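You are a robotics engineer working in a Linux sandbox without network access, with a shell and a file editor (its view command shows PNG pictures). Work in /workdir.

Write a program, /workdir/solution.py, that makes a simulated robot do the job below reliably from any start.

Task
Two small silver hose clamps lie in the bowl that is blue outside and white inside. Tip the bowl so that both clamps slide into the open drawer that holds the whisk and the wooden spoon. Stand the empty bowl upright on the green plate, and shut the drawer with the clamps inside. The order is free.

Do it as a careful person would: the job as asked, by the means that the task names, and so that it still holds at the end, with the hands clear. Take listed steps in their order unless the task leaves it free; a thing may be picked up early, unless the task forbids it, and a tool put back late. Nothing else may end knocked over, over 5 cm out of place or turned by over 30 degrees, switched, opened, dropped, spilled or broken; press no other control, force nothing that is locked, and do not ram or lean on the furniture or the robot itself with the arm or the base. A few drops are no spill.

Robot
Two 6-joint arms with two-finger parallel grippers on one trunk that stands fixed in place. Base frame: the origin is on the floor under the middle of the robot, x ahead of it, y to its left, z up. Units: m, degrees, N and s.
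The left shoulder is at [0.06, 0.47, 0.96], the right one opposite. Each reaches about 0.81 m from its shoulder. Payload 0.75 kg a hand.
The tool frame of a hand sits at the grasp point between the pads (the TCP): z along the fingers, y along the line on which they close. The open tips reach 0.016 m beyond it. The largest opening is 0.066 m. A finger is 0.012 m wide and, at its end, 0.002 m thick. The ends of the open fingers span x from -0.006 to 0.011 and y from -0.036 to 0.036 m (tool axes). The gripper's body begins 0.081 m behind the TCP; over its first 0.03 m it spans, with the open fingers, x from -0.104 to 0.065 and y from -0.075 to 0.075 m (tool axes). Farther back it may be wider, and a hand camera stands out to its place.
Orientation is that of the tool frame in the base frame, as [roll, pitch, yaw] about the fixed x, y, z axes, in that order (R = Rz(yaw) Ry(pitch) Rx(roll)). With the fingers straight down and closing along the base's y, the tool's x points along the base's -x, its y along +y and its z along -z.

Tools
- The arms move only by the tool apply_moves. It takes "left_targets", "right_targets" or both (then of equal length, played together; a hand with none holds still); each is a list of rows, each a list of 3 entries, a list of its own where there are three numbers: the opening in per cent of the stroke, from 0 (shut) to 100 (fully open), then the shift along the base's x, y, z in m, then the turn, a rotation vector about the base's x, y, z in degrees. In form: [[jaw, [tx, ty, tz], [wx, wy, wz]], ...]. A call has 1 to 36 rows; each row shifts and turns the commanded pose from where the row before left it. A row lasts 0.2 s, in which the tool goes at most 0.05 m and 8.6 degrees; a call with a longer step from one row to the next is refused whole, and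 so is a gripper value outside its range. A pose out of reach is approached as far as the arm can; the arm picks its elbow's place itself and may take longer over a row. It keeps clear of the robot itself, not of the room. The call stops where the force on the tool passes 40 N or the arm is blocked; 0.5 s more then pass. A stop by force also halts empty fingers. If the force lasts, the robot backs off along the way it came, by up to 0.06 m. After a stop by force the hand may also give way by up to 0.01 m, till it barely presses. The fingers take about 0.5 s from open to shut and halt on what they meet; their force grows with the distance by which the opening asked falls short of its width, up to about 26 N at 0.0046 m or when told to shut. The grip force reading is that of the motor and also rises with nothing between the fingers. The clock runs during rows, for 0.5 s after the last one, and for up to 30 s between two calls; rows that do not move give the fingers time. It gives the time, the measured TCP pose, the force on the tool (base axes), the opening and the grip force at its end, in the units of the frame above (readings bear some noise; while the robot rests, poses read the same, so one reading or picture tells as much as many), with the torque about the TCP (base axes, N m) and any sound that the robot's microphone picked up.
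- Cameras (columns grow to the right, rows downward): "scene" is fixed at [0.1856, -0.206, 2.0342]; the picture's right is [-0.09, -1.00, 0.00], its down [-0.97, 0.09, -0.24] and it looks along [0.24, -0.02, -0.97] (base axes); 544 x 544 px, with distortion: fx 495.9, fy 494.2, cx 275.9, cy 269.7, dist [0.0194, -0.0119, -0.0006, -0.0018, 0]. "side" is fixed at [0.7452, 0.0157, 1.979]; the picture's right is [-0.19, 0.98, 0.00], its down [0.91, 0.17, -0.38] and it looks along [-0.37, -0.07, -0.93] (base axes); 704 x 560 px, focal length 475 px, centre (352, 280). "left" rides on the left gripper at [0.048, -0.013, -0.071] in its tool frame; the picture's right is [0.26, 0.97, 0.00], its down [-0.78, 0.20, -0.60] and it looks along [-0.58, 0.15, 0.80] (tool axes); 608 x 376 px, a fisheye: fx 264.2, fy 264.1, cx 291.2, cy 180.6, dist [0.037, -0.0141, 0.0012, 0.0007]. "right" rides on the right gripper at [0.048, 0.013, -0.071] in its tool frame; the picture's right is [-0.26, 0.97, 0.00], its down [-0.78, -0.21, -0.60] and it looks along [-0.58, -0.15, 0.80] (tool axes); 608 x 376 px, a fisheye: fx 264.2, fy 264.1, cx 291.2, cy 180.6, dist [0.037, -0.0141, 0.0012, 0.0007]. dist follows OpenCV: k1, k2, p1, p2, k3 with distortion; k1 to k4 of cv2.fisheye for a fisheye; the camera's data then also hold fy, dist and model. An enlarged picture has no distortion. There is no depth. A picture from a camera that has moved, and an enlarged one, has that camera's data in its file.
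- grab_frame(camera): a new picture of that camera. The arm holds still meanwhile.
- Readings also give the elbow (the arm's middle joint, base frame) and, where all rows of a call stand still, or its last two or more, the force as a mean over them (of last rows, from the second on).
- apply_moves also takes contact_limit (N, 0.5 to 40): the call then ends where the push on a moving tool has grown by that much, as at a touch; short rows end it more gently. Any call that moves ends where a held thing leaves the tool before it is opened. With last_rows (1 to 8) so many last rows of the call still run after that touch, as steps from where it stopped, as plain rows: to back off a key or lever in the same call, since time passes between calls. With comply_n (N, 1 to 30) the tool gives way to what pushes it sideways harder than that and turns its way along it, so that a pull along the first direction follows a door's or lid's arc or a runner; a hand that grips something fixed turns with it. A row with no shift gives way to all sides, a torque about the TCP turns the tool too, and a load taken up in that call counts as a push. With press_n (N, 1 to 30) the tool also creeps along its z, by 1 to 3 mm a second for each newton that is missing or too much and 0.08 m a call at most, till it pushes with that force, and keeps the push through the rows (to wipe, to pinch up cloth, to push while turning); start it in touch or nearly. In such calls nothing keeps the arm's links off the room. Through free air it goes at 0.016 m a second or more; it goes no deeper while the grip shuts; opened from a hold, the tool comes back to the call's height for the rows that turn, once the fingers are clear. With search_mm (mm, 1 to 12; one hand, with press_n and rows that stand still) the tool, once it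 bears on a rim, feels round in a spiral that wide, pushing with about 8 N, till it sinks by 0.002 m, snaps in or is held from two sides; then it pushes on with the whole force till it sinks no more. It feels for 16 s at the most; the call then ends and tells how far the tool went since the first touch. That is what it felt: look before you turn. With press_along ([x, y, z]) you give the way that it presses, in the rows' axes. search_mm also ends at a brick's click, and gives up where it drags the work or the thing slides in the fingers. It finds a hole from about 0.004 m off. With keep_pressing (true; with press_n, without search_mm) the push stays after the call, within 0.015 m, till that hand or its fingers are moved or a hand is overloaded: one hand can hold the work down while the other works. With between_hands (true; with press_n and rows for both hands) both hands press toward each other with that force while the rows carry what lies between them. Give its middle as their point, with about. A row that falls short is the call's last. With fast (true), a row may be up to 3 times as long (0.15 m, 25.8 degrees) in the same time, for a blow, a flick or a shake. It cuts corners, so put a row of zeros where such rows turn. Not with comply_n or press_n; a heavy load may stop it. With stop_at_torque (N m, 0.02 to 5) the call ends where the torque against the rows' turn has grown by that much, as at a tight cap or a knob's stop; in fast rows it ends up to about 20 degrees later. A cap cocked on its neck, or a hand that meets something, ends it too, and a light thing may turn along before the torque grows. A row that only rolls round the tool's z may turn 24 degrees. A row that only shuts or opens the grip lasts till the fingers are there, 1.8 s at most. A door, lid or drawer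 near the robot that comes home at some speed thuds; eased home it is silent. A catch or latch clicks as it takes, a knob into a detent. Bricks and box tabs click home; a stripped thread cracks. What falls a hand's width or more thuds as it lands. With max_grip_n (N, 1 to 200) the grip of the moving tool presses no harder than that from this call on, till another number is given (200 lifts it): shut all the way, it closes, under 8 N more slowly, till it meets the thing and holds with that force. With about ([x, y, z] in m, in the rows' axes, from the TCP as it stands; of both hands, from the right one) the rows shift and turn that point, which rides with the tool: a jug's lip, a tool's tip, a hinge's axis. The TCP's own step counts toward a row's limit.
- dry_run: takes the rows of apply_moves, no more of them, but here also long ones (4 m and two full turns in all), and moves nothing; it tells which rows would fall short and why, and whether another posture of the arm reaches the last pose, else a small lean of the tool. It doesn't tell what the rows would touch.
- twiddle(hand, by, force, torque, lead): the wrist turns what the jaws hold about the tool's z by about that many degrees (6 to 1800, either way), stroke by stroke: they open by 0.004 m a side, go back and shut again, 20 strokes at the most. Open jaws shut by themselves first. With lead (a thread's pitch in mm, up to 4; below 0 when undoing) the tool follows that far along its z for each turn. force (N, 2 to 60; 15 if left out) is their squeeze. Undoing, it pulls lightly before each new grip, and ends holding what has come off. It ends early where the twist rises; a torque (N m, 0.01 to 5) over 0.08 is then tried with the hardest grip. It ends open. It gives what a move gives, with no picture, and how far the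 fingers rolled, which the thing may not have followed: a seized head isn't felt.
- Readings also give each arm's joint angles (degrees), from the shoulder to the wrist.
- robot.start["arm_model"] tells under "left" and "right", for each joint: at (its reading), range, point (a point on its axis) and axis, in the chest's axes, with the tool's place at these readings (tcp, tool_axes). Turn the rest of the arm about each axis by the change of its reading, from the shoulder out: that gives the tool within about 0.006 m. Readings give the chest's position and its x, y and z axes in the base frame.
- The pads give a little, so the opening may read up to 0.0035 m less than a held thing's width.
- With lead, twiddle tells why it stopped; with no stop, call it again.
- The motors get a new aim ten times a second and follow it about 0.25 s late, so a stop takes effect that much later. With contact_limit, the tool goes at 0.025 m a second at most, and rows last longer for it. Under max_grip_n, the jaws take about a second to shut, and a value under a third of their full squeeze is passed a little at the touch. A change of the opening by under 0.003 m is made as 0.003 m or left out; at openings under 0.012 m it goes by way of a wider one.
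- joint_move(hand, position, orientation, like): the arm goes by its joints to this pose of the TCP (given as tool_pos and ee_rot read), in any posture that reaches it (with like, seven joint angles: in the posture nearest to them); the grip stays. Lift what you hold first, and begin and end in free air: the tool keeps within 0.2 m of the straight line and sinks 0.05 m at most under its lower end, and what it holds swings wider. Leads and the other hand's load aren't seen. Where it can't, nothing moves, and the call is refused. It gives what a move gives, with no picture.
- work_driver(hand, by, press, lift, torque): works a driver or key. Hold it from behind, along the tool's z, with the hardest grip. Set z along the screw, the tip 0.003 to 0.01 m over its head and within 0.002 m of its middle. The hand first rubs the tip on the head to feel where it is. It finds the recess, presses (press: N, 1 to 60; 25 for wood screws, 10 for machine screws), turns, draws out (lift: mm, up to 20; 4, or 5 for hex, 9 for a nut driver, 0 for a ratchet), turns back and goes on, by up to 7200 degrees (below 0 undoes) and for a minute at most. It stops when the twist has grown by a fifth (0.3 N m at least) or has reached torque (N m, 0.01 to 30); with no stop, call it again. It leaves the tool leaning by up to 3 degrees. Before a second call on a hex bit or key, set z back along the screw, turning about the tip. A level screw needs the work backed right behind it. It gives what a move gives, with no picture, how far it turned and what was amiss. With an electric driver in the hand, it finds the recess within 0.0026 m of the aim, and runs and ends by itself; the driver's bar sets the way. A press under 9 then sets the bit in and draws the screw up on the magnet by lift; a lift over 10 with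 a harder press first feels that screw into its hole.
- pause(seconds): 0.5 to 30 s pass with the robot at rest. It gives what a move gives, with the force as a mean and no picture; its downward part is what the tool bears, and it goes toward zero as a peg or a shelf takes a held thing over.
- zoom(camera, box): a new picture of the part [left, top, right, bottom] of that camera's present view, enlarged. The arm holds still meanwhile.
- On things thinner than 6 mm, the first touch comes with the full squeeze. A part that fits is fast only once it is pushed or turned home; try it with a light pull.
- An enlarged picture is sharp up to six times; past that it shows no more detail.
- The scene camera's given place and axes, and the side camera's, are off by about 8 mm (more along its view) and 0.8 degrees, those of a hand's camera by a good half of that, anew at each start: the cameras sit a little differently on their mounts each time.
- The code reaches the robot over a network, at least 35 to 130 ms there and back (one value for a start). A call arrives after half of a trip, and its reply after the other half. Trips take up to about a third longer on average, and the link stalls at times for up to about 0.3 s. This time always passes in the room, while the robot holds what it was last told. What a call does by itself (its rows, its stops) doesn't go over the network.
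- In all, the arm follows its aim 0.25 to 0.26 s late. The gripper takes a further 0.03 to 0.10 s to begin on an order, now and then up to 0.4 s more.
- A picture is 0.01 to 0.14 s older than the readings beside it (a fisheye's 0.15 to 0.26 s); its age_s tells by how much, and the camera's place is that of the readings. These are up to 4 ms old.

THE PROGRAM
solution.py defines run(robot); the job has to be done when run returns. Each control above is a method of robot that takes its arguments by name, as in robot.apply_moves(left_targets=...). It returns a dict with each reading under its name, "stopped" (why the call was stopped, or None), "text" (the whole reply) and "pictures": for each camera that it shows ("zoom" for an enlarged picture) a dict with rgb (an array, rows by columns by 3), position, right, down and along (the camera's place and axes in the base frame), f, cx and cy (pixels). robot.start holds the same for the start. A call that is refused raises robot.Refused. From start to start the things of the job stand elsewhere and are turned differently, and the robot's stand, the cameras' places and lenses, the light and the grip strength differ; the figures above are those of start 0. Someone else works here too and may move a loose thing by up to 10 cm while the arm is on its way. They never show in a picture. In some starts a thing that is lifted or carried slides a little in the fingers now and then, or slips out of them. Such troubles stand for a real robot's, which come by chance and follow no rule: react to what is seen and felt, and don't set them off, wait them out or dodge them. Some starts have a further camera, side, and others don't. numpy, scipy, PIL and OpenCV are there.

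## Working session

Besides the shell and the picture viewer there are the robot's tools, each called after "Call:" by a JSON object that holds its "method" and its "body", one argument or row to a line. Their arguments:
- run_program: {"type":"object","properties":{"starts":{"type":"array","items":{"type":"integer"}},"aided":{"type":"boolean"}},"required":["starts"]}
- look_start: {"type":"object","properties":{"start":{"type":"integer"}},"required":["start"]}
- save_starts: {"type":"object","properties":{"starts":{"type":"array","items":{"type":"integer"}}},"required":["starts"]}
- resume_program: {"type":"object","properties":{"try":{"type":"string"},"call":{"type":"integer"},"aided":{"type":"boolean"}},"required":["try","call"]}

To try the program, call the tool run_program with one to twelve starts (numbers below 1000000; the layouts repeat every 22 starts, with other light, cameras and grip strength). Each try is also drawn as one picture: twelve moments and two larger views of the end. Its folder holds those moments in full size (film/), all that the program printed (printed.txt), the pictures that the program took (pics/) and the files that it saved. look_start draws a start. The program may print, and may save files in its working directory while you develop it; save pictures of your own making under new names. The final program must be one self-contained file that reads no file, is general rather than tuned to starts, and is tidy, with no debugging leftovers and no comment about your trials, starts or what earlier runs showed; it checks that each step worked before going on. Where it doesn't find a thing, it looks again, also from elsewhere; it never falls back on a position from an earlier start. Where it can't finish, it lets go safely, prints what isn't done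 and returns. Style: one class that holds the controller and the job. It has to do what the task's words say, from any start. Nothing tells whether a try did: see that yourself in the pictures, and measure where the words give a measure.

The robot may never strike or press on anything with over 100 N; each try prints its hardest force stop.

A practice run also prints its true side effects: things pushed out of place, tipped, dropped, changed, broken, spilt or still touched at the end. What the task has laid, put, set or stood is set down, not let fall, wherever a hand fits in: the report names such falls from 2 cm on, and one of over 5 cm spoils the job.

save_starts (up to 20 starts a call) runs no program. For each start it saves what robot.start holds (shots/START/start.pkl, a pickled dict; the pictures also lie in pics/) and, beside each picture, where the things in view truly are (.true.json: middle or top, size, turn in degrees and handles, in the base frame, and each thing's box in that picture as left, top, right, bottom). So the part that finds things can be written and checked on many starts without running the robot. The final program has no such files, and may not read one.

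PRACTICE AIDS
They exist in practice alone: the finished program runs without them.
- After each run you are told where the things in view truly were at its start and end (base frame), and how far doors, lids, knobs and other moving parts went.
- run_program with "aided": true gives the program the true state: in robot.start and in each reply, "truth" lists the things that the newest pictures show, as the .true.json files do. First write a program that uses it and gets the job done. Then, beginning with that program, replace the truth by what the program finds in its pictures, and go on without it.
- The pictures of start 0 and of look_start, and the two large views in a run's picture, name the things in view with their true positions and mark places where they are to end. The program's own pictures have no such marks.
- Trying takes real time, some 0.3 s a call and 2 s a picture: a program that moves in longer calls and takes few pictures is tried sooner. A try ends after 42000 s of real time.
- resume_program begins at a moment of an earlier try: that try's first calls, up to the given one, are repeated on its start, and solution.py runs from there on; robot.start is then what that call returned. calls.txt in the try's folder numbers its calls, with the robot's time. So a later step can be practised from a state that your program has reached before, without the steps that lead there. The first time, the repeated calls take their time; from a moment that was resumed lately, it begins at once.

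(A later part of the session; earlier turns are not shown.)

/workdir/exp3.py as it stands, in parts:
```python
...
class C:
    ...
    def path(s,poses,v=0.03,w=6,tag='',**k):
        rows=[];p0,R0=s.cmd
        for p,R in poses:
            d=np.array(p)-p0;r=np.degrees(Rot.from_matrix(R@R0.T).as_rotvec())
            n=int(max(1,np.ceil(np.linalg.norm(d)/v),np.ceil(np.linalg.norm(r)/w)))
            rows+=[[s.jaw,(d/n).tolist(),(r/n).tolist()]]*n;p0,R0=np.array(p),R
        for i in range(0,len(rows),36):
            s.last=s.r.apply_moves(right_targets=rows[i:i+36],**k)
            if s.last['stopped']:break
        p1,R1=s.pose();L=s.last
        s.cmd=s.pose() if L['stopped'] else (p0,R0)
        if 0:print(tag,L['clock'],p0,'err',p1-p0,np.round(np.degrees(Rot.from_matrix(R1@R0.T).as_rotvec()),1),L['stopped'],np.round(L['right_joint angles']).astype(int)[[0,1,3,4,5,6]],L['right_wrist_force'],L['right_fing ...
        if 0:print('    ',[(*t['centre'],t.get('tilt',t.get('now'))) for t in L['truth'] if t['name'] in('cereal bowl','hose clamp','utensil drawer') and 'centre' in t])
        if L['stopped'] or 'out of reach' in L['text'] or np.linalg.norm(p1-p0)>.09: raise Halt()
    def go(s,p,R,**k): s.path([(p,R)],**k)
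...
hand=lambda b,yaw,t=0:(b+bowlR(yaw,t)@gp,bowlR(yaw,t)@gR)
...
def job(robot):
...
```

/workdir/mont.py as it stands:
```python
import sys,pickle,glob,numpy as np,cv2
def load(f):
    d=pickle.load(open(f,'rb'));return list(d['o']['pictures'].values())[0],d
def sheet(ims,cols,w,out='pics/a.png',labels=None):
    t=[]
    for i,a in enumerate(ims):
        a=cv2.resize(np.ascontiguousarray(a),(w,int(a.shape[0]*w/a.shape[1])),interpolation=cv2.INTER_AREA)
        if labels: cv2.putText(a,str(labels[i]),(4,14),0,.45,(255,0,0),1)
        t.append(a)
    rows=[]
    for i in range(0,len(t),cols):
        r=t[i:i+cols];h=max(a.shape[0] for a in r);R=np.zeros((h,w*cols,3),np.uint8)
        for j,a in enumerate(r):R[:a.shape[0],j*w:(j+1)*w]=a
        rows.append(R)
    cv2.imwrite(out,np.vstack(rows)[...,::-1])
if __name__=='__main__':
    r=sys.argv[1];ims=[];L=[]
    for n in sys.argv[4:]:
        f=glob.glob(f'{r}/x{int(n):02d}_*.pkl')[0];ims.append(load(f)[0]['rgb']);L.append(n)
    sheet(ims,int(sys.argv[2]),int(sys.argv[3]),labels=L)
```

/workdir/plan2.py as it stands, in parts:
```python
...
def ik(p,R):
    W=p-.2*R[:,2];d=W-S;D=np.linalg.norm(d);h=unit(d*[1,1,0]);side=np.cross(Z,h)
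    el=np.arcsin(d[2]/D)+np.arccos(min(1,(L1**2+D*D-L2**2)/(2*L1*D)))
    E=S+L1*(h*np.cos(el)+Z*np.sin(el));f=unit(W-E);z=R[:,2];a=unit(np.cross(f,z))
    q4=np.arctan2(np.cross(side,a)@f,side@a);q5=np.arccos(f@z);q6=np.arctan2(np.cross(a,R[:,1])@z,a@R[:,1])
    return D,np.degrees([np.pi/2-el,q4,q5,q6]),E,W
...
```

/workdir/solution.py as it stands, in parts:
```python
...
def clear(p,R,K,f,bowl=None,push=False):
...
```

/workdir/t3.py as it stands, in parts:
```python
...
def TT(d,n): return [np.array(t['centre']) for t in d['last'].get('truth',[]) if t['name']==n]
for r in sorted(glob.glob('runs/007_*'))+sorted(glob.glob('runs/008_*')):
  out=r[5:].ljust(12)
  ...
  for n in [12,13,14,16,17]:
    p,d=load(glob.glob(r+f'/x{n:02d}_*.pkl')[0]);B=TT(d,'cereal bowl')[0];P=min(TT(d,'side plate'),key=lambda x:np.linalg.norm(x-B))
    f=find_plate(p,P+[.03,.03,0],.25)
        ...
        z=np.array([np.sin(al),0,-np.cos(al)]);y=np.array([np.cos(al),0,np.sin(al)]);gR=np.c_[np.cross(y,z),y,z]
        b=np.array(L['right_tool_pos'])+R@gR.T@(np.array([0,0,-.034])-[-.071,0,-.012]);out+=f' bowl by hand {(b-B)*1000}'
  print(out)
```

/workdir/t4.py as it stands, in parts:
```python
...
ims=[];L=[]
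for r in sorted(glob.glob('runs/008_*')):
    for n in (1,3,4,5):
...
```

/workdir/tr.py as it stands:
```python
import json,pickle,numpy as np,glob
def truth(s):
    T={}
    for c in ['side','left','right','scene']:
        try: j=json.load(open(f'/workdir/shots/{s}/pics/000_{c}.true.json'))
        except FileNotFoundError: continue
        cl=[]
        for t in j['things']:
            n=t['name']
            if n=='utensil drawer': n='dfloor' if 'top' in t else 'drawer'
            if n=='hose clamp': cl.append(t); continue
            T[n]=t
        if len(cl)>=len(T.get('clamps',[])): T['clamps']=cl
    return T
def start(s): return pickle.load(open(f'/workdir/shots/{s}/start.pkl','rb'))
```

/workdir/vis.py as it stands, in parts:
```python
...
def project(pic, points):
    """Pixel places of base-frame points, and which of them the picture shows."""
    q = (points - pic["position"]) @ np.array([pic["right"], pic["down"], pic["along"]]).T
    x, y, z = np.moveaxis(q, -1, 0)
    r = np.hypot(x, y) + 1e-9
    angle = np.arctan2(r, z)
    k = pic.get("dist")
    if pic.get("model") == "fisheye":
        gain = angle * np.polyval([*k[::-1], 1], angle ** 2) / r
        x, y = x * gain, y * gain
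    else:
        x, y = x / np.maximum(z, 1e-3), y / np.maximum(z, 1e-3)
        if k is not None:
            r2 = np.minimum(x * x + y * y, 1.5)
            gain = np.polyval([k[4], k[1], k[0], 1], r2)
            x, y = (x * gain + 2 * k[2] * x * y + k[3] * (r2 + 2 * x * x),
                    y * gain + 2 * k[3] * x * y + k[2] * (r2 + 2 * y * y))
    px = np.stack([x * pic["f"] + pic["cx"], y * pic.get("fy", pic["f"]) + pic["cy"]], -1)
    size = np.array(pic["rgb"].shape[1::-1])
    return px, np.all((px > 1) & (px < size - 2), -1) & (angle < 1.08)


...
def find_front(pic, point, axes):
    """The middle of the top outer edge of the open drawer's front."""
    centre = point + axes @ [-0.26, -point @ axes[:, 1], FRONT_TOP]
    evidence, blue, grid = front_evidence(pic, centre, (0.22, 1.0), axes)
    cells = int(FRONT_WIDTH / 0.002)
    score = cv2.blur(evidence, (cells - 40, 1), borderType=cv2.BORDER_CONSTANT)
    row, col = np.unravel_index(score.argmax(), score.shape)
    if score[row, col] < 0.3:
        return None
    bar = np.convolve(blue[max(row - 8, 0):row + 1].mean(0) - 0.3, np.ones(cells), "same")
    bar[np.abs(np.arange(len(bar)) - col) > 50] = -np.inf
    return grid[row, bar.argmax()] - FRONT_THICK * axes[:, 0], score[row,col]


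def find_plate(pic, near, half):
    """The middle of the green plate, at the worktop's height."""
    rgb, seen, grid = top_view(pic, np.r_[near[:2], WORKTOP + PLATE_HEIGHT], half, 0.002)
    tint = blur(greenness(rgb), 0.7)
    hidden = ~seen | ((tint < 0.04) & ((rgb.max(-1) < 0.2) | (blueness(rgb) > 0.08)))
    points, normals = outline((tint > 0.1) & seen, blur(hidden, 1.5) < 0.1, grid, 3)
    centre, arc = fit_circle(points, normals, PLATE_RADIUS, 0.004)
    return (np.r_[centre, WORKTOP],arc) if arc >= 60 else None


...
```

```bash
cd /workdir && cat > job.py <<'E'
"""Tip the clamps from the blue bowl into the open drawer, stand the bowl on the green plate
and shut the drawer.

A pose is a pair (position, axes) of the tool; a bowl's place is the middle of its rim. All is
written for the right arm: with the left one, poses and cameras are mirrored on the way in and out.
"""
import cv2
import numpy as np
from scipy.spatial.transform import Rotation

UP = np.array([0.0, 0.0, 1.0])

SHOULDER = np.array([0.06, -0.47, 0.96])
UPPER_ARM, FOREARM, HAND = 0.3058, 0.3, 0.2
REACH = 0.53  # of the wrist; on a straighter arm, joint friction reads as a large force

WORKTOP = 0.914
BOWL_RADIUS, BOWL_HEIGHT = 0.074, 0.068
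PLATE_RADIUS, PLATE_HEIGHT, PLATE_FLOOR = 0.099, 0.019, 0.006
FRONT_WIDTH, FRONT_THICK = 0.48, 0.02
FRONT_TOP, DRAWER_FLOOR = -0.084, -0.21  # from the worktop

GRIP_POINT = np.array([-0.066, 0.0, -0.024])  # from the rim's middle, x away from the hand
WALL_SLOPE = 29  # of the bowl's wall there, in degrees from upright
HOVER = 0.075
ATTEMPTS = 6

POUR, STAND, SHUT = "clamps into the drawer", "bowl onto the plate", "drawer shut"


# Geometry of the arm and the bowl

def unit(vector):
    return vector / np.linalg.norm(vector)


def rotation(axis, degrees):
    return Rotation.from_rotvec(np.radians(degrees) * np.asarray(axis)).as_matrix()


def turn_between(start, end):
    """The rotation vector, in degrees, that takes one set of axes to another."""
    return np.degrees(Rotation.from_matrix(end @ start.T).as_rotvec())


def angle_about(axis, start, end):
    return np.degrees(np.arctan2(np.cross(start, end) @ axis, start @ end))


def tool_axes(fingers, closing):
    z = unit(fingers)
    y = unit(closing - z * (closing @ z))
    return np.c_[np.cross(y, z), y, z]


def level_distance(a, b):
    return np.linalg.norm((a - b)[:2])


def azimuth(point):
    return angle_about(UP, np.eye(3)[0], (point - SHOULDER) * [1, 1, 0])


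def shifted(pose, shift):
    return pose[0] + shift, pose[1]


def wrist(pose):
    """The middle of the wrist, from the shoulder."""
    return pose[0] - HAND * pose[1][:, 2] - SHOULDER


def within_reach(pose):
    """The pose, drawn level towards the shoulder as far as the wrist needs."""
    x, y, z = wrist(pose)
    excess = np.hypot(x, y) - np.sqrt(max(REACH ** 2 - z ** 2, 0.04))
    return shifted(pose, -max(excess, 0) * unit(np.array([x, y, 0])))


def forearm(heading, radius, height):
    """The forearm's direction and the elbow's axis for a place of the wrist, elbow up."""
    span = np.hypot(radius, height)
    dip = np.arccos(min((FOREARM ** 2 + span ** 2 - UPPER_ARM ** 2) / (2 * FOREARM * span), 1))
    slope = np.arctan2(height, radius) - dip
    axes = rotation(UP, heading)
    return axes @ [np.cos(slope), 0, np.sin(slope)], axes[:, 1]


def posture_of(pose):
    """The wrist's heading, radius and height, and the angles of its three joints."""
    x, y, z = wrist(pose)
    place = np.degrees(np.arctan2(y, x)), np.hypot(x, y), z
    along, elbow = forearm(*place)
    closing, fingers = pose[1][:, 1], pose[1][:, 2]
    hinge = unit(np.cross(along, fingers))
    return np.r_[place, angle_about(along, elbow, hinge), angle_about(hinge, along, fingers),
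                 angle_about(fingers, hinge, closing)]


def pose_of(posture):
    heading, radius, height, roll, bend, spin = posture
    along, elbow = forearm(heading, radius, height)
    hinge = rotation(along, roll) @ elbow
    fingers = rotation(hinge, bend) @ along
    point = SHOULDER + rotation(UP, heading) @ [radius, 0, height] + HAND * fingers
    return point, tool_axes(fingers, rotation(fingers, spin) @ hinge)


def overhead(heading):
    """A pose high over everything, fingers down."""
    return SHOULDER + rotation(UP, heading) @ [0.25, 0, 0.19], np.diag([-1.0, 1.0, -1.0])


def bowl_axes(yaw, tilt):
    return rotation(UP, yaw) @ rotation([0, 1, 0], tilt)


def grip_axes(yaw=0, tilt=0):
    """The tool's axes with the bowl's wall between the fingers."""
    return bowl_axes(yaw, tilt) @ tool_axes(rotation([0, 1, 0], -WALL_SLOPE) @ -UP, np.eye(3)[0])


def grip_on(bowl):
    """The grip on the near wall of a standing bowl, and the backward tilt a far one needs."""
    yaw = azimuth(bowl)
    for tilt in range(0, -27, -2):
        pose = bowl + rotation(UP, yaw) @ GRIP_POINT, grip_axes(yaw, tilt)
        if np.linalg.norm(wrist(pose)) < REACH:
            break
    return pose, tilt


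def hover_over(bowl):
    return within_reach(shifted(grip_on(bowl)[0], HOVER * UP))


# Finding things in pictures

def project(pic, points):
    """The pixels of points in the base frame, and which of them the picture shows."""
    q = (points - pic["position"]) @ np.array([pic["right"], pic["down"], pic["along"]]).T
    x, y, z = np.moveaxis(q, -1, 0)
    r = np.hypot(x, y) + 1e-9
    angle = np.arctan2(r, z)
    k = pic.get("dist")
    if pic.get("model") == "fisheye":
        gain = angle * np.polyval([*k[::-1], 1], angle ** 2) / r
        x, y = x * gain, y * gain
    else:
        x, y = x / np.maximum(z, 1e-3), y / np.maximum(z, 1e-3)
        if k is not None:
            r2 = np.minimum(x * x + y * y, 1.5)
            gain = np.polyval([k[4], k[1], k[0], 1], r2)
            x, y = (x * gain + 2 * k[2] * x * y + k[3] * (r2 + 2 * x * x),
                    y * gain + 2 * k[3] * x * y + k[2] * (r2 + 2 * y * y))
    pixels = np.stack([x * pic["f"] + pic["cx"], y * pic.get("fy", pic["f"]) + pic["cy"]], -1)
    size = np.array(pic["rgb"].shape[1::-1])
    return pixels, np.all((pixels > 1) & (pixels < size - 2), -1) & (angle < 1.08)


def balanced(pic):
    """The picture's colours, scaled so that its bright parts are (1, 1, 1)."""
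    rgb = pic["rgb"].astype(np.float32)
    level = rgb.min(2)
    low, high = np.percentile(level, [80, 97])
    return rgb / np.maximum(np.median(rgb[(level >= low) & (level <= high)], axis=0), 30)


def top_view(pic, centre, half, step, axes=np.eye(3)):
    """The picture on a flat grid round a point: colours, which cells are seen, their places."""
    a, b = (np.arange(-h, h + step / 2, step) for h in np.broadcast_to(half, 2))
    grid = centre + a[:, None, None] * axes[:, 0] + b[None, :, None] * axes[:, 1]
    pixels, seen = project(pic, grid)
    return cv2.remap(balanced(pic), pixels.astype(np.float32), None, cv2.INTER_LINEAR), seen, grid


def blur(image, sigma):
    return cv2.GaussianBlur(image.astype(np.float32), (0, 0), sigma)


def morph(image, operation, size):
    disc = cv2.getStructuringElement(cv2.MORPH_ELLIPSE, (size, size))
    return cv2.morphologyEx(image.astype(np.float32), operation, disc)


def blueness(rgb):
    return (rgb[..., 2] - rgb[..., 0]) / (rgb.sum(-1) + 0.15)


def greenness(rgb):
    return (rgb[..., 1] - np.maximum(rgb[..., 0], rgb[..., 2])) / (rgb.sum(-1) + 0.15)


def outline(mask, usable, grid, sigma):
    """The level places of a mask's border cells, and their unit normals into the mask."""
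    border = mask & (morph(mask, cv2.MORPH_ERODE, 3) == 0) & usable
    normals = np.stack(np.gradient(blur(mask, sigma)), -1)[border]
    return grid[border][:, :2], normals / (np.linalg.norm(normals, axis=1, keepdims=True) + 1e-9)


def fit_circle(points, inward, radius, slack, least_arc):
    """The middle of the circle that most points lie on, if so many degrees of it are seen."""
    if len(points) < 20:
        return None
    votes = (points + radius * inward)[::len(points) // 1000 + 1]
    near = np.linalg.norm(votes[:, None] - votes, axis=2) < 0.012
    centre = votes[near[near.sum(1).argmax()]].mean(0)
    for limit in slack * np.array([4, 3, 2, 1.5, 1, 1]):
        distance = np.linalg.norm(centre - points, axis=1) + 1e-9
        ray = (centre - points) / distance[:, None]
        on = (np.abs(distance - radius) < limit) & (np.sum(ray * inward, 1) > 0.9)
        if on.sum() < 20:
            return None
        centre = centre - np.linalg.lstsq(ray[on], distance[on] - radius, rcond=0.02)[0]
    sectors = np.histogram(np.arctan2(ray[on, 1], ray[on, 0]), 36, (-np.pi, np.pi))[0]
    return centre if 10 * np.sum(sectors >= 3) >= least_arc else None


def find_edge(pic):
    """The worktop's front edge: a point on it, and axes into the worktop, along it and up."""
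    rgb, seen, grid = top_view(pic, np.array([0.5, 0, WORKTOP]), (0.7, 1.1), 0.004)
    white = morph((blur(rgb.min(-1), 1) > 0.7) & seen, cv2.MORPH_OPEN, 7) > 0
    points, normals = outline(white, blur(seen, 3) > 0.99, grid, 3)
    best = np.zeros(len(points), bool)
    for angle in np.radians(np.arange(-90, 90, 0.5)):
        way = np.array([np.cos(angle), np.sin(angle)])
        facing, offset = normals @ way > 0.95, points @ way
        counts, steps = np.histogram(offset[facing], 80, (0.1, 0.9))
        on = facing & (np.abs(offset - steps[np.convolve(counts, [1, 1]).argmax()]) < 0.01)
        if on.sum() > best.sum():
            best = on
    if best.sum() < 100:
        return None
    middle = points[best].mean(0)
    way = np.linalg.svd(points[best] - middle, full_matrices=False)[2][1]
    inward = np.r_[way * np.sign(way @ middle), 0]
    return np.r_[middle, WORKTOP], np.c_[inward, np.cross(UP, inward), UP]


def find_front(pic, edge, axes):
    """The middle of the top outer edge of an open drawer's front: a blue bar with wood behind."""
    step = 0.002
    centre = edge + axes @ [-0.26, -edge @ axes[:, 1], FRONT_TOP]
    rgb, seen, grid = top_view(pic, centre, (0.22, 1.0), step, axes)
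    tint = blur(blueness(rgb), 1)
    blue = np.clip(tint / 0.08, 0, 1) * seen
    wood = np.clip(-tint / 0.05, 0, 1) * (rgb[..., 0] > 0.25) * seen
    before = np.mean([np.roll(blue, n, 0) for n in range(1, 8)], 0)
    behind = np.mean([np.roll(wood, -n, 0) for n in range(1, 20)], 0)
    width = int(FRONT_WIDTH / step)
    score = cv2.blur(before * behind, (width - 40, 1), borderType=cv2.BORDER_CONSTANT)
    row, column = np.unravel_index(score.argmax(), score.shape)
    if score[row, column] < 0.3:
        return None
    bar = np.convolve(before[row], np.ones(width), "same")
    bar[np.abs(np.arange(len(bar)) - column) > 50] = 0
    return grid[row, bar.argmax()] - FRONT_THICK * axes[:, 0]


def find_plate(pic, near=(0.6, 0.0), half=(0.5, 1.0)):
    """The place of a bowl that stands in the middle of the green plate."""
    rgb, seen, grid = top_view(pic, np.r_[near[:2], WORKTOP + PLATE_HEIGHT], half, 0.002)
    tint = blur(greenness(rgb), 0.7)
    hidden = ~seen | ((tint < 0.04) & ((rgb.max(-1) < 0.2) | (blueness(rgb) > 0.08)))
    points, normals = outline((tint > 0.1) & seen, blur(hidden, 1.5) < 0.1, grid, 3)
    centre = fit_circle(points, normals, PLATE_RADIUS, 0.004, 60)
    return None if centre is None else np.r_[centre, WORKTOP + PLATE_FLOOR + BOWL_HEIGHT]


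def guess_bowls(pic):
    """The likeliest places of a faint blue ring of the bowl's size, the best first."""
    step = 0.002
    rgb, seen, grid = top_view(pic, np.array([0.6, 0, WORKTOP + BOWL_HEIGHT]), (0.5, 1.0), step)
    tint = blur(blueness(rgb), 0.7)
    line = np.clip(tint - blur(tint, 4), -0.015, 0.015) * seen
    ring = np.exp(-((np.hypot(*np.mgrid[-45:46, -45:46]) * step - BOWL_RADIUS) / 0.003) ** 2)
    score = cv2.filter2D(line, -1, ring / ring.sum()) * (blur(rgb.min(-1), 15) > 0.4)
    peaks = (score == cv2.dilate(score, np.ones((41, 41)))) & (score > 0.001)
    return grid[peaks][np.argsort(-score[peaks])[:4]]


def find_bowl(pic, near, least_arc):
    """The bowl's place within 5 cm of a guess, from where its white inside meets the blue."""
    rgb, seen, grid = top_view(pic, near, BOWL_RADIUS + 0.06, 0.0007)
    tint = morph(blur(blueness(rgb), 1), cv2.MORPH_TOPHAT, 31)
    usable = (blur(seen, 3) > 0.99) & (morph(rgb.min(-1), cv2.MORPH_DILATE, 7) > 0.4)
    points, normals = outline(tint < 0.04, usable, grid, 1.2)
    centre = fit_circle(points, normals, BOWL_RADIUS, 0.002, least_arc)
    if centre is None or level_distance(centre, near[:2]) > 0.05:
        return None
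    return np.r_[centre, near[2]]


def marks_in_bowl(pic, rim, axes):
    """The area, in square metres, of small dark shapes on the bowl's white bottom."""
    step, radius = 0.0005, 0.03
    rgb, seen, grid = top_view(pic, rim - 0.05 * axes[:, 2], 0.06, step, axes)
    grey = blur(rgb.mean(-1), 1)
    ground = morph(grey, cv2.MORPH_CLOSE, 21)
    finger_or_rim = (ground < 0.3) | (blur(blueness(rgb), 2) > 0.08) | ~seen
    bottom = np.linalg.norm(grid - grid.mean((0, 1)), axis=-1) < radius
    free = bottom & (morph(finger_or_rim, cv2.MORPH_DILATE, 21) == 0)
    return np.sum(free & (grey < 0.75 * ground)) * step ** 2


def changed_area(before, after, centre, half, axes):
    """The area, in square metres, over which a level patch differs between two pictures."""
    step = 0.002
    old, new = (blur(top_view(pic, centre, half, step, axes)[0], 1) for pic in (before, after))
    change = new - old
    return np.sum(np.abs(change - blur(change, 15)).max(-1) > 0.1) * step ** 2


class BowlJob:
    """The controller of one arm, and the job. A check that fails raises RuntimeError."""

    def __init__(self, robot):
        self.robot = robot
        self.state = robot.start
        self.cameras = [name for name in ("scene", "side") if name in robot.start["pictures"]]
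        self.use_arm("right")
        self.todo = [POUR, STAND, SHUT]
        self.origin = self.axes = None  # the drawer's frame, on the worktop's edge over its middle
        self.opening = None  # how far the drawer's face stands out from that edge
        self.first_views = {}
        self.rest = None  # where the bowl last stood
        self.pours = 0

    # Moving

    def use_arm(self, arm):
        self.arm = arm
        self.mirror = np.diag([1.0, 1.0 if arm == "right" else -1.0, 1.0])
        self.aim = self.pose()
        self.jaw = 100

    def read(self, name):
        return self.state[f"{self.arm}_{name}"]

    def pose(self):
        axes = Rotation.from_euler("xyz", self.read("ee_rot"), degrees=True).as_matrix()
        return self.mirror @ self.read("tool_pos"), self.mirror @ axes @ self.mirror

    def lag(self):
        """How far the tool is from where it was told to be."""
        return self.pose()[0] - self.aim[0]

    def move(self, *poses, step=0.03, turn=7):
        """Go straight from pose to pose, by at most this step and turn in a row."""
        rows = []
        for pose in poses:
            shift = self.mirror @ (pose[0] - self.aim[0])
            spin = turn_between(*(self.mirror @ p[1] @ self.mirror for p in (self.aim, pose)))
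            count = 1 + int(max(np.linalg.norm(shift) / step, np.linalg.norm(spin) / turn))
            rows += [[self.jaw, (shift / count).tolist(), (spin / count).tolist()]] * count
            self.aim = pose
        for first in range(0, len(rows), 36):
            self.state = self.robot.apply_moves(**{f"{self.arm}_targets": rows[first:first + 36]})
            if self.state["stopped"] or "out of reach" in self.state["text"]:
                self.aim = self.pose()
                raise RuntimeError(f"the arm stopped: {self.state['stopped'] or 'out of reach'}")
        if np.linalg.norm(self.lag()) > 0.08:
            raise RuntimeError("the arm is held back")

    def transit(self, pose):
        """Go through free air by way of the joints, which keeps the wrist inside its range."""
        start, end = posture_of(self.aim), posture_of(pose)
        count = 2 + int(np.max(np.abs(end - start) * [1.3, 230, 230, 1, 1, 1]) / 5)
        self.move(*map(pose_of, np.linspace(start, end, count)[1:]), step=0.04, turn=8)

    def settle(self, pose):
        """Make up for the soft joints, so that the tool comes to rest on the pose."""
        for _ in range(2):
            miss = pose[0] - self.pose()[0]
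            if np.linalg.norm(miss) > 0.005:
                self.move(shifted(self.aim, np.clip(miss, -0.01, 0.01)), step=0.005)

    def set_jaw(self, jaw):
        self.jaw = jaw
        self.move(self.aim)

    def holds(self):
        return self.jaw == 0 and self.read("finger_gap") > 0.002

    def holds_firmly(self):
        """Whether the bowl's wall lies deep and flat between the fingers."""
        return 0.005 < self.read("finger_gap") < 0.015 and self.read("gripper_force") > 10

    def let_go(self):
        """Stand the bowl back if it is held, and take the hand out of the cameras' way."""
        if self.holds():
            self.carry_to(self.rest)
            self.set_down(self.rest)
        if self.aim[0][2] < WORKTOP + 0.15:
            self.jaw = 55
            self.move(within_reach(shifted(self.aim, -0.08 * self.aim[1][:, 2])), step=0.015)
            self.move(within_reach(shifted(self.aim, (WORKTOP + 0.17 - self.aim[0][2]) * UP)))
        self.jaw = 100
        if np.linalg.norm(self.aim[0] - overhead(-50)[0]) > 0.01:
            self.transit(overhead(-50))

    # Looking

    def mirrored(self, pic):
        return {**pic, **{key: self.mirror @ pic[key]
                          for key in ("position", "right", "down", "along")}}

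    def picture(self, camera):
        return self.mirrored(self.robot.grab_frame(camera=camera)["pictures"][camera])

    def bowl_close_up(self, camera, pic, near):
        """The bowl's place by an enlarged picture of where it is thought to be."""
        pixel, seen = project(pic, near)
        if not seen:
            return None
        half = 0.13 * pic["f"] / np.linalg.norm(near - pic["position"])
        box = np.clip([pixel - half, pixel + half], 0, pic["rgb"].shape[1::-1])
        reply = self.robot.zoom(camera=camera, box=box.astype(int).ravel().tolist())
        return find_bowl(self.mirrored(reply["pictures"]["zoom"]), near, 90)

    def views(self):
        """Cameras to look with: the fixed ones, these with the arm aside, then the hand's."""
        yield from self.cameras
        self.let_go()
        yield from self.cameras
        for heading in (-15, 20, 55):
            self.transit(overhead(heading))
            yield self.arm

    def seek(self, name, finder):
        for camera in self.views():
            found = finder(camera, self.picture(camera))
            if found is not None:
                return found
        raise RuntimeError(f"the {name} is not to be seen")

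    def bowl_in(self, camera, pic):
        places = (self.bowl_close_up(camera, pic, guess) for guess in guess_bowls(pic))
        return next((place for place in places if place is not None), None)

    def plate_in(self, camera, pic):
        return find_plate(pic)

    def drawer_in(self, camera, pic):
        edge = find_edge(pic)
        front = edge and find_front(pic, *edge)
        if front is None:
            return None
        point, axes = edge
        opening = (point - front) @ axes[:, 0]
        return front + axes @ [opening, 0, -FRONT_TOP], axes, opening

    def held_bowl(self):
        """The place and the axes of the bowl in the hand."""
        point, tool = self.pose()
        axes = tool @ grip_axes().T
        return point - axes @ GRIP_POINT, axes

    def plate_below(self, plate):
        """Where the plate lies now, measured from the held bowl so that camera errors cancel."""
        held = self.held_bowl()[0]
        for camera in self.cameras:
            pic = self.picture(camera)
            seen, bowl = find_plate(pic, plate, 0.3), self.bowl_close_up(camera, pic, held)
            if seen is not None and bowl is not None:
                return seen + held - bowl
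        seen = find_plate(self.picture(self.arm), plate, 0.3)
        return plate if seen is None else seen

    def bowl_offset_in(self, camera, pic):
        """How far the bowl stands from the plate's middle."""
        plate = find_plate(pic)
        bowl = None if plate is None else self.bowl_in(camera, pic)
        if bowl is not None:
            bowl = self.bowl_close_up(camera, pic, np.r_[bowl[:2], plate[2]])
        return None if bowl is None else level_distance(bowl, plate)

    def clamps_show_in_drawer(self):
        centre = self.origin + self.axes @ [-self.opening / 2, 0, DRAWER_FLOOR]
        half = self.opening / 2, FRONT_WIDTH / 2 - 0.04
        return any(changed_area(pic, self.picture(camera), centre, half, self.axes) > 1.5e-4
                   for camera, pic in self.first_views.items())

    # The bowl

    def take_bowl(self, plate):
        """Close in on the bowl under the hand's camera, grip its wall and lift it."""
        bowl = self.seek("bowl", self.bowl_in)
        if level_distance(bowl, plate) < PLATE_RADIUS:
            bowl[2] = plate[2]
        above = rotation(UP, azimuth(bowl)) @ [-0.07, 0, 0.115]
        self.transit(within_reach(shifted(grip_on(bowl)[0], above)))
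        bowl = self.bowl_ahead(bowl, 0.05)
        grip = grip_on(bowl)[0]
        self.move(within_reach(shifted(grip, -0.08 * grip[1][:, 2])))
        self.rest = self.bowl_ahead(bowl, 0.025)

        grip = grip_on(self.rest)[0]
        self.jaw = 70
        self.move(shifted(grip, -0.05 * grip[1][:, 2]), grip, step=0.015)
        self.settle(grip)
        self.set_jaw(0)
        if not self.holds():
            raise RuntimeError("the fingers missed the bowl")
        self.move(hover_over(self.rest), step=0.012)
        if not self.holds_firmly():
            raise RuntimeError("the bowl slipped as it was lifted")

    def bowl_ahead(self, bowl, slack):
        seen = find_bowl(self.picture(self.arm), bowl, 50)
        if seen is None or level_distance(seen, bowl) > slack:
            raise RuntimeError("the bowl is no longer where it was seen")
        return seen

    def route(self, place, steepest):
        """The poses from over a place to the end of the pour: first the swing, then the tipping.

        The swing turns the bowl to face back towards the shoulder. Tipping it then keeps the
        wrist near, and the lip low over the drawer's middle.
        """
        lip = self.origin + self.axes @ [0.01 - self.opening / 2, 0.02, 0]
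        yaw = azimuth(lip) + 153
        tipping = []
        for tilt in range(50, steepest + 1, 5):
            height = np.interp(tilt, [50, 80, 100, 125], [-0.034, -0.084, -0.084, -0.044])
            point = lip + height * UP + bowl_axes(yaw, tilt) @ (GRIP_POINT - [BOWL_RADIUS, 0, 0])
            tipping.append(within_reach((point, grip_axes(yaw, tilt))))
        start, end = wrist(hover_over(place)), wrist(tipping[0])
        first_yaw, first_tilt = azimuth(place), grip_on(place)[1]
        swing = []
        for k in np.linspace(0, 1, 30, endpoint=False):
            tilt = first_tilt * (1 - k) + 50 * k ** 3
            axes = grip_axes(first_yaw + k * (yaw - first_yaw), tilt)
            point = SHOULDER + start + (end - start) * [k, k, k ** 3]
            swing.append((point + HAND * axes[:, 2], axes))
        return swing, tipping

    def pour(self):
        """Swing the bowl over the drawer and tip it, farther each time that this is needed."""
        swing, tipping = self.route(self.rest, min(120 + 5 * self.pours, 130))
        self.move(*swing, *tipping[:4])
        if not self.holds():
            raise RuntimeError("the bowl slipped out")
        self.pours += 1
        self.move(*tipping[4:], turn=3)

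    def carry_to(self, place):
        """Bring the bowl upright over a place, back along the route from wherever it is."""
        swing, tipping = self.route(place, 130)
        poses = swing + tipping
        nearest = np.argmin([np.linalg.norm(p[0] - self.aim[0])
                             + 0.005 * np.linalg.norm(turn_between(p[1], self.aim[1]))
                             for p in poses])
        sag = np.interp(range(len(poses)), [0, len(swing)], [0, 0.035])
        self.move(*(shifted(poses[i], sag[i] * UP) for i in range(nearest, -1, -1)))
        if not self.holds():
            raise RuntimeError("the bowl slipped out")

    def set_down(self, place):
        """Lower the bowl until the hand no longer follows, which is the touch, and release it."""
        grip = grip_on(place)[0]
        self.move(shifted(grip, 0.03 * UP), step=0.01)
        free = self.lag()
        self.move(shifted(grip, 0.005 * UP - free), step=0.005)
        while self.lag()[2] - free[2] < 0.007:
            if self.pose()[0][2] < grip[0][2] - 0.035:
                raise RuntimeError("nothing bears the bowl")
            self.move(shifted(self.aim, -0.004 * UP))
        self.rest = place
        self.set_jaw(55)

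    def tip_and_stand_bowl(self):
        plate = self.seek("green plate", self.plate_in)
        self.take_bowl(plate)
        if POUR in self.todo:
            self.pour()
        self.carry_to(plate)
        if marks_in_bowl(self.picture(self.arm), *self.held_bowl()) > 2e-5:
            raise RuntimeError("a clamp is still in the bowl")
        if POUR in self.todo:
            self.todo.remove(POUR)
        for _ in range(4):
            plate = self.plate_below(plate)
            if level_distance(plate, self.held_bowl()[0]) < 0.008:
                break
            self.move(hover_over(plate), step=0.015)
        self.set_down(plate)
        self.let_go()
        offset = self.seek("bowl on the plate", self.bowl_offset_in)
        if offset > 0.025:
            raise RuntimeError(f"the bowl stands {offset:.3f} m off the plate's middle")
        self.todo.remove(STAND)

    # The drawer

    def push_pose(self, depth, lift=0.0):
        """The fingertips at the drawer's face beside its handle, so far in from the edge.

        The hand starts upright, clear of the robot's stand, and ends nearly level, to fit
        under the worktop. It leans sideways where the wrist needs that.
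        """
        inward, along = self.axes[:, 0], self.axes[:, 1]
        tip = self.origin + self.axes @ [depth, -0.11, FRONT_TOP - 0.038 + lift]
        pitch = np.radians(np.interp(depth, [-0.32, -0.05], [10, 68]))
        for lean in np.radians(np.arange(60)):
            fingers = inward * np.sin(pitch) - UP * np.cos(pitch) + along * np.tan(lean)
            pose = tip - 0.016 * unit(fingers), tool_axes(fingers, -along)
            if np.linalg.norm(wrist(pose)) < REACH:
                break
        return pose

    def shut_drawer(self):
        """Push the drawer in with the shut fingers, and ease it home until its catch clicks."""
        start = -self.opening - 0.06
        self.transit(self.push_pose(start, 0.2))
        self.jaw = 0
        self.move(self.push_pose(start, 0.08), self.push_pose(start), step=0.02)
        self.move(*map(self.push_pose, np.arange(start, -0.04, 0.012)))
        depth = -0.04
        while "click" not in self.state["text"]:
            if depth > 0.12:
                raise RuntimeError("the drawer's catch did not click")
            self.move(self.push_pose(depth), step=0.006)
            depth += 0.01
        self.let_go()
        for camera in self.cameras:
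            if find_front(self.picture(camera), self.origin, self.axes) is not None:
                raise RuntimeError("the drawer is still open")
        self.todo.remove(SHUT)

    # The job

    def survey(self):
        self.origin, self.axes, self.opening = self.seek("open drawer", self.drawer_in)
        self.let_go()
        self.first_views = {camera: self.picture(camera) for camera in self.cameras}

    def persist(self, step):
        """Do a step from a clear start, and again if one of its checks fails."""
        for _ in range(ATTEMPTS):
            try:
                self.let_go()
                return step()
            except (RuntimeError, self.robot.Refused) as trouble:
                print(f"Trouble: {trouble}.")
        self.let_go()
        raise RuntimeError(f"no success in {ATTEMPTS} attempts")

    def run(self):
        try:
            if self.seek("bowl", self.bowl_in)[1] > 0:
                self.use_arm("left")
            self.persist(self.survey)
            self.persist(self.tip_and_stand_bowl)
            if not self.clamps_show_in_drawer():
                print("The clamps left the bowl, but do not show in the drawer's open part.")
            self.persist(self.shut_drawer)
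        except (RuntimeError, self.robot.Refused) as trouble:
            print(f"Stopped: {trouble}.")
        print(f"Not done: {', '.join(self.todo)}." if self.todo else "Done.")


def run(robot):
    BowlJob(robot).run()
E
cat > t5.py <<'E'
from tr import *;from job import *
from mont import load
import sys,time
np.set_printoptions(precision=3,suppress=True,linewidth=170)
u=np.array([1,-1,0])/2**.5;v=np.array([1,1,0])/2**.5
R=[]
for s in range(40):
  T=truth(s);st=start(s);H=np.array(T['drawer']['handles'][0]);B=np.array(T['cereal bowl']['centre']);P=np.array(T['side plate']['centre'])
  for c in('scene','side'):
    p=st['pictures'][c];t0=time.time();e=BowlJob.drawer_in(None,c,p)
    if e is None: print(s,c,'no drawer');continue
    O,A,op=e;ang=np.degrees(np.arctan2(A[1,0],A[0,0]))+45;f=O-op*A[:,0]
    pl=find_plate(p);g=guess_bowls(p)
    d=np.linalg.norm((g-B)[:,:2],axis=1);i=d.argmin() if len(d) else 0
    r=[ang,(O-H)@u-.393,(f-H)@u-.035,(f-H)@v,op,*((pl-P)[:2] if pl is not None else[9,9]),i,d[i]];R.append(r)
    if abs(ang)>2 or max(map(abs,r[1:4]))>.035 or max(map(abs,r[5:7]))>.035 or i>0 or d[i]>.045: print(s,c,np.array(r))
R=np.array(R);print(len(R),time.time()-t0);print(np.median(R,0));print(1.48*np.median(abs(R-np.median(R,0)),0));print(R.min(0));print(R.max(0))
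E
python3 t5.py
```

```text
9 side [ 0.324 -0.008 -0.008 -0.043  0.358 -0.004  0.     0.     0.004]
16 scene [-0.999 -0.006 -0.01  -0.011  0.362 -0.018 -0.01   1.     0.021]
25 side [ 0.298 -0.008 -0.01  -0.052  0.36  -0.009 -0.003  0.     0.008]
36 side [ 0.638  0.009  0.012 -0.129  0.356  0.003 -0.03   0.     0.02 ]
80 0.3422985076904297
[ 0.16  -0.001 -0.004 -0.001  0.362 -0.    -0.     0.     0.012]
[0.406 0.012 0.011 0.011 0.003 0.011 0.011 0.    0.007]
[-0.999 -0.029 -0.031 -0.129  0.35  -0.018 -0.031  0.     0.   ]
[1.32  0.022 0.02  0.024 0.368 0.027 0.034 1.    0.035]
```

```bash
cd /workdir && cat > t6.py <<'E'
from tr import *;from job import *
from mont import sheet
ims=[]
for s in (9,25,36):
    p=start(s)['pictures']['side'];e,A=find_edge(p)
    centre = e + A @ [-0.26, -e @ A[:, 1], FRONT_TOP]
    rgb,seen,grid=top_view(p,centre,(.22,.6),.002,A)
    ims+=[(np.clip(rgb*.9,0,1)**.7*255).astype(np.uint8),np.dstack([np.clip(128+blueness(rgb)*800,0,255).astype(np.uint8)]*3)]
sheet(ims,2,800)
E
python3 t6.py
```

```text
(no output)
```

View /workdir/pics/a.png

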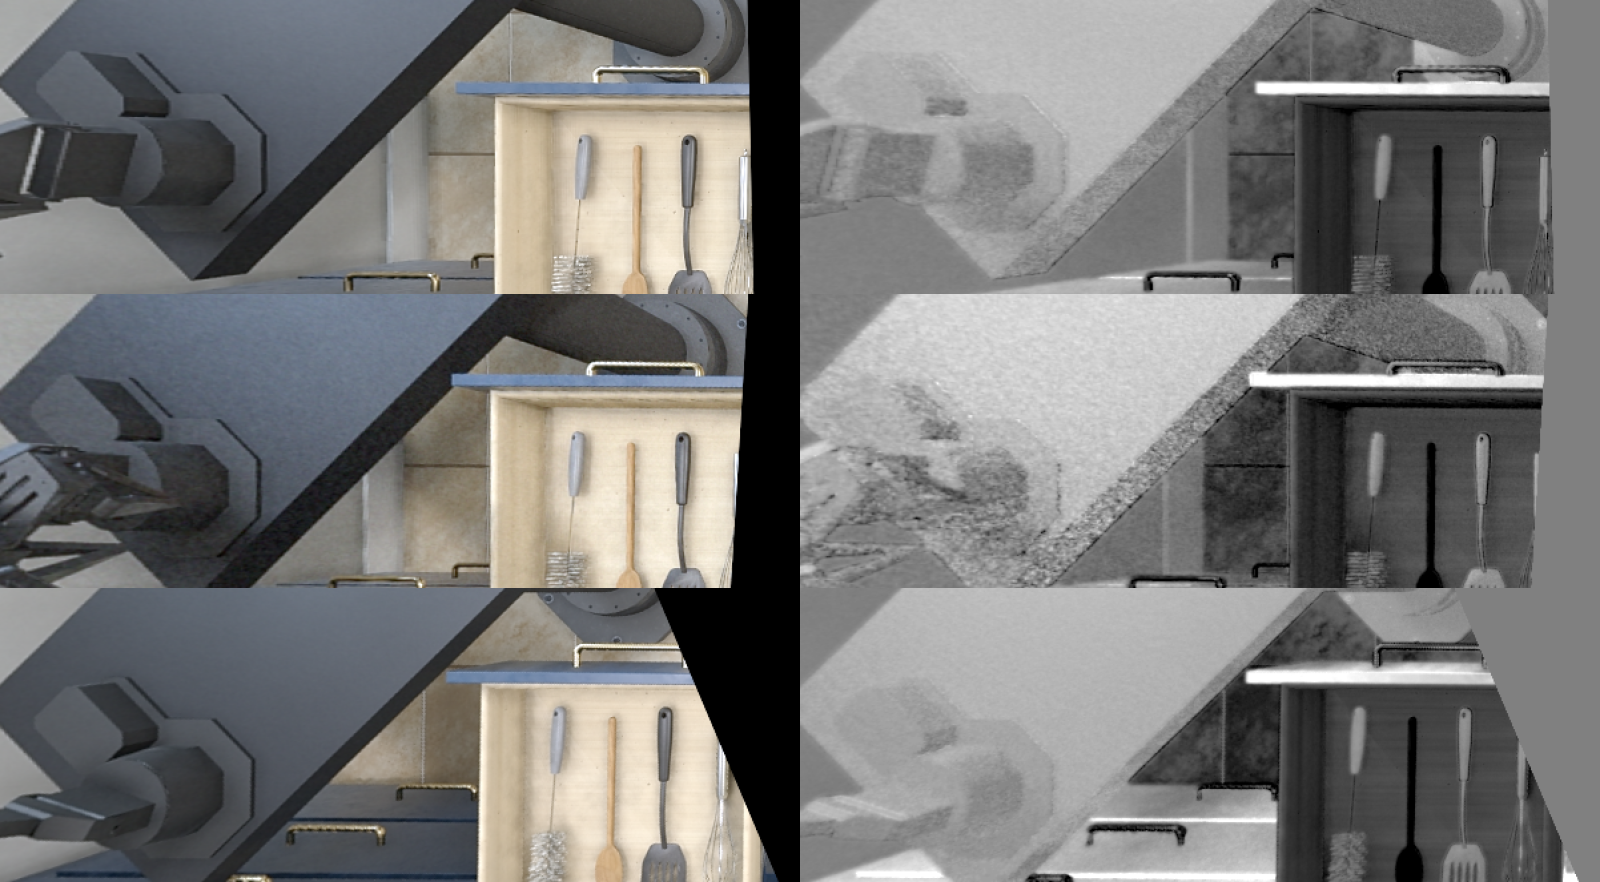

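```bash
cd /workdir && python3 - <<'E'
s=open('job.py').read()
old=s[s.index('    bar = np.convolve(before[row]'):s.index('    return grid[row, bar.argmax()]')]
s=s.replace(old,'''    strip = np.roll(tint, 7 - row, 0)[:7].mean(0)
    strip = np.clip(strip / np.median(strip[max(column - 80, 0):column + 80]), 0, 1)
    bar = np.convolve(np.where(seen[row], strip, 0.8), np.ones(width), "same")
    bar[np.abs(np.arange(len(bar)) - column) > 70] = 0
''')
open('job.py','w').write(s)
E
python3 t5.py
cat > t7.py <<'E'
from job import *;import job
from mont import *
np.set_printoptions(precision=1,suppress=True,linewidth=170)
def TT(d,n): return [np.array(t['centre']) for t in d['last'].get('truth',[]) if t['name']==n]
def L(r,n): return load(glob.glob(r+f'/x{n:02d}_*.pkl')[0])
for r in sorted(glob.glob('runs/008_*')):
    o=r
    for n in (2,3,4,5):
        p,d=L(r,n);j=BowlJob.__new__(BowlJob);j.state=d['last'];j.use_arm('right')
        o+=f' {n}:{marks_in_bowl(p,*j.held_bowl())*1e6:.0f}'
    for n in (0,1):
        p,d=L(r,n);B=TT(d,'cereal bowl')[0]+[0,0,.034];f=find_bowl(p,B+[.02,.02,0],50);o+=f' {None if f is None else (f-B)[:2]*1000}'
    print(o)
for r in sorted(glob.glob('runs/007_*')):
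    p0,d=L(r,0);O,A,op=BowlJob.drawer_in(None,0,p0);c=O+A@[-op/2,0,DRAWER_FLOOR]
    o=r+f' change {changed_area(p0,L(r,17)[0],c,(op/2,.2),A)*1e6:.0f} same {changed_area(L(r,13)[0],L(r,17)[0],c,(op/2,.2),A)*1e6:.0f} shut {find_front(L(r,29)[0],O,A)}'
    for n in (1,2,16):
        p,d=L(r,n);B=TT(d,'cereal bowl')[0]+[0,0,.034];f=find_bowl(p,B+[.02,.02,0],50);o+=f' {None if f is None else (f-B)[:2]*1000}'
    print(o)
import plan2
rng=np.random.default_rng(0)
for i in range(3):
    q=np.r_[rng.uniform(-60,60),rng.uniform(.2,.45),rng.uniform(0,.3),rng.uniform(-120,120),rng.uniform(20,100),rng.uniform(-100,100)]
    print(q,posture_of(pose_of(q)),plan2.ik(*pose_of(q))[1])
E
python3 t7.py
```

```text
16 scene [-0.999 -0.006 -0.01  -0.011  0.362 -0.018 -0.01   1.     0.021]
80 0.3066389560699463
[ 0.16  -0.001 -0.004  0.001  0.362 -0.    -0.     0.     0.012]
[0.406 0.011 0.011 0.01  0.003 0.011 0.011 0.    0.007]
[-0.999 -0.029 -0.031 -0.026  0.35  -0.018 -0.031  0.     0.   ]
[1.32  0.022 0.02  0.024 0.368 0.027 0.034 1.    0.035]
runs/008_start12 2:354 3:320 4:0 5:4 [-5.6 13.3] [-0.3 11.5]
runs/008_start2 2:360 3:396 4:4 5:0 [-6.4  7.8] [-5.  14.6]
runs/008_start3 2:273 3:268 4:0 5:0 [ 8.4 -4.4] [ 6.5 -3.6]
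runs/008_start9 2:373 3:405 4:1 5:0 [-8.2  6.6] [-3.6  9.3]
runs/007_start1 change 1744 same 0 shut None [-0.1  8.9] [-1.4  4.6] [-2.4  4.3]
runs/007_start12 change 1616 same 0 shut None [-5.9 12.5] [-1.3 10.4] [-2.  12.4]
runs/007_start18 change 1072 same 28 shut [0.7 0.4 0.8] [ 5.  10.3] [4.4 5. ] [ 6.4 10.6]
runs/007_start6 change 6784 same 0 shut None [ 6.  -4.9] [ 4.1 -4.5] [ 2.  -6.7]
runs/007_start7 change 1820 same 0 shut None [-3.   6.8] [0.7 5.6] [-2.3  3. ]
runs/007_start9 change 1744 same 0 shut [0.9 0.1 0.8] [-9.4  7.3] [-4.1  8.2] [-6.8 11.6]
[  16.435    0.267    0.012 -116.033   85.062   82.551] [  16.435    0.267    0.012 -116.033   85.062   82.551] [  24.705 -116.033   85.062   82.551]
[ 12.796   0.382   0.163 104.417  85.268 -99.452] [ 12.796   0.382   0.163 104.417  85.268 -99.452] [ 20.81  104.417  85.268 -99.452]
[ 42.889   0.208   0.219 -77.843  89.054   8.292] [ 42.889   0.208   0.219 -77.843  89.054   8.292] [-15.532 -77.843  89.054   8.292]
```

```bash
cd /workdir && python3 - <<'E'
s=open('job.py').read()
s=s.replace("wood = np.clip(-tint / 0.05, 0, 1)","wood = np.clip((-tint - 0.02) / 0.03, 0, 1)")
s=s.replace("*self.held_bowl()) > 2e-5","*self.held_bowl()) > 4e-5").replace("> 1.5e-4","> 3e-4")
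s=s.replace('''            if find_front(self.picture(camera), self.origin, self.axes) is not None:
''','''            front = find_front(self.picture(camera), self.origin, self.axes)
            if front is not None and abs((front - self.origin) @ self.axes[:, 1]) < 0.1:
''')
open('job.py','w').write(s)
open('jobd.py','w').write(s.replace("    if score[row, column] < 0.3:","    SC.append(round(float(score[row,column]),2))\n    if score[row, column] < 0.3:")+"\nSC=[]\n")
E
cat > t8.py <<'E'
from jobd import *;from tr import *;from mont import *
for s in range(40):
    for c in('scene','side'): BowlJob.drawer_in(None,c,start(s)['pictures'][c])
print(sorted(SC));SC.clear()
for r in sorted(glob.glob('runs/007_*')):
    O,A,op=BowlJob.drawer_in(None,0,load(r+'/x00_scene.pkl')[0]);find_front(load(r+'/x29_scene.pkl')[0],O,A)
print(SC)
E
python3 t8.py
cat > dev.py <<'E'


# ---- development only
import inspect, traceback
np.set_printoptions(precision=3, suppress=True, linewidth=200)
class Spy:
    def __init__(s, robot):
        s.r = robot; s.start = robot.start; s.Refused = robot.Refused; s.f = open('log.txt', 'w'); s.n = 0; s.maxf = 0
    def log(s, *a):
        print(*a, file=s.f, flush=True)
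    def who(s):
        return '/'.join(f.function for f in inspect.stack()[2:6][::-1] if f.function not in ('move', 'persist', 'run', 'picture'))
    def grab_frame(s, **k):
        s.n += 1; s.log(s.n, s.who(), k['camera']); return s.r.grab_frame(**k)
    def zoom(s, **k):
        s.n += 1; s.log(s.n, 'zoom', k); return s.r.zoom(**k)
    def apply_moves(s, **k):
        s.n += 1; L = s.r.apply_moves(**k); j = s.job; j.state = L
        ex = [l for l in L['text'].split('\n') if not l.startswith(('left', 'right', 'chest', 'clock'))]
        F = np.array(j.read('wrist_force')); s.maxf = max(s.maxf, np.linalg.norm(F))
        s.log(s.n, s.who(), L['clock'], j.aim[0], 'lag', (j.lag() * 1000).round().astype(int), 'D%.3f' % np.linalg.norm(wrist(j.pose())), np.round(j.read('joint angles')).astype(int)[[0, 1, 3, 4, 5, 6]], 'F', F.round().astype(int), 'gap', j.read('finger_gap'), j.read('gripper_force'), L['stopped'] or '', ex or '')
        if 'truth' in L: s.log('        ', [(t['name'][:4], *t['centre'], t.get('tilt', t.get('now'))) for t in L['truth'] if t['name'] in ('cereal bowl', 'hose clamp', 'utensil drawer') and 'centre' in t])
        return L
def run(robot):
    spy = Spy(robot); job = spy.job = BowlJob(spy); g = globals()
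    def wrap(n):
        f = g[n]
        def w(*a, **k):
            r = f(*a, **k); spy.log('    ', n, r if n != 'guess_bowls' else r[:, :2].round(2).tolist()); return r
        g[n] = w
    if 'wrapped' not in g:
        for n in ('find_bowl', 'find_plate', 'find_front', 'marks_in_bowl', 'changed_area', 'guess_bowls'): wrap(n)
    job.run()
    print('t', job.state['clock'], 'maxF', round(spy.maxf))
E
cat job.py dev.py > solution.py
```

```text
[0.77, 0.81, 0.81, 0.81, 0.83, 0.83, 0.85, 0.85, 0.86, 0.87, 0.87, 0.87, 0.88, 0.89, 0.9, 0.9, 0.9, 0.91, 0.91, 0.91, 0.91, 0.91, 0.91, 0.91, 0.92, 0.92, 0.92, 0.92, 0.92, 0.92, 0.92, 0.92, 0.92, 0.93, 0.93, 0.93, 0.93, 0.93, 0.93, 0.93, 0.93, 0.94, 0.94, 0.94, 0.94, 0.94, 0.94, 0.94, 0.94, 0.94, 0.94, 0.94, 0.94, 0.95, 0.95, 0.95, 0.95, 0.95, 0.95, 0.95, 0.95, 0.95, 0.95, 0.95, 0.95, 0.95, 0.96, 0.96, 0.96, 0.96, 0.96, 0.96, 0.96, 0.96, 0.96, 0.96, 0.97, 0.98, 0.98, 0.98]
[0.96, 0.1, 0.94, 0.02, 0.95, 0.5, 0.97, 0.12, 0.9, 0.09, 0.93, 0.61]
```

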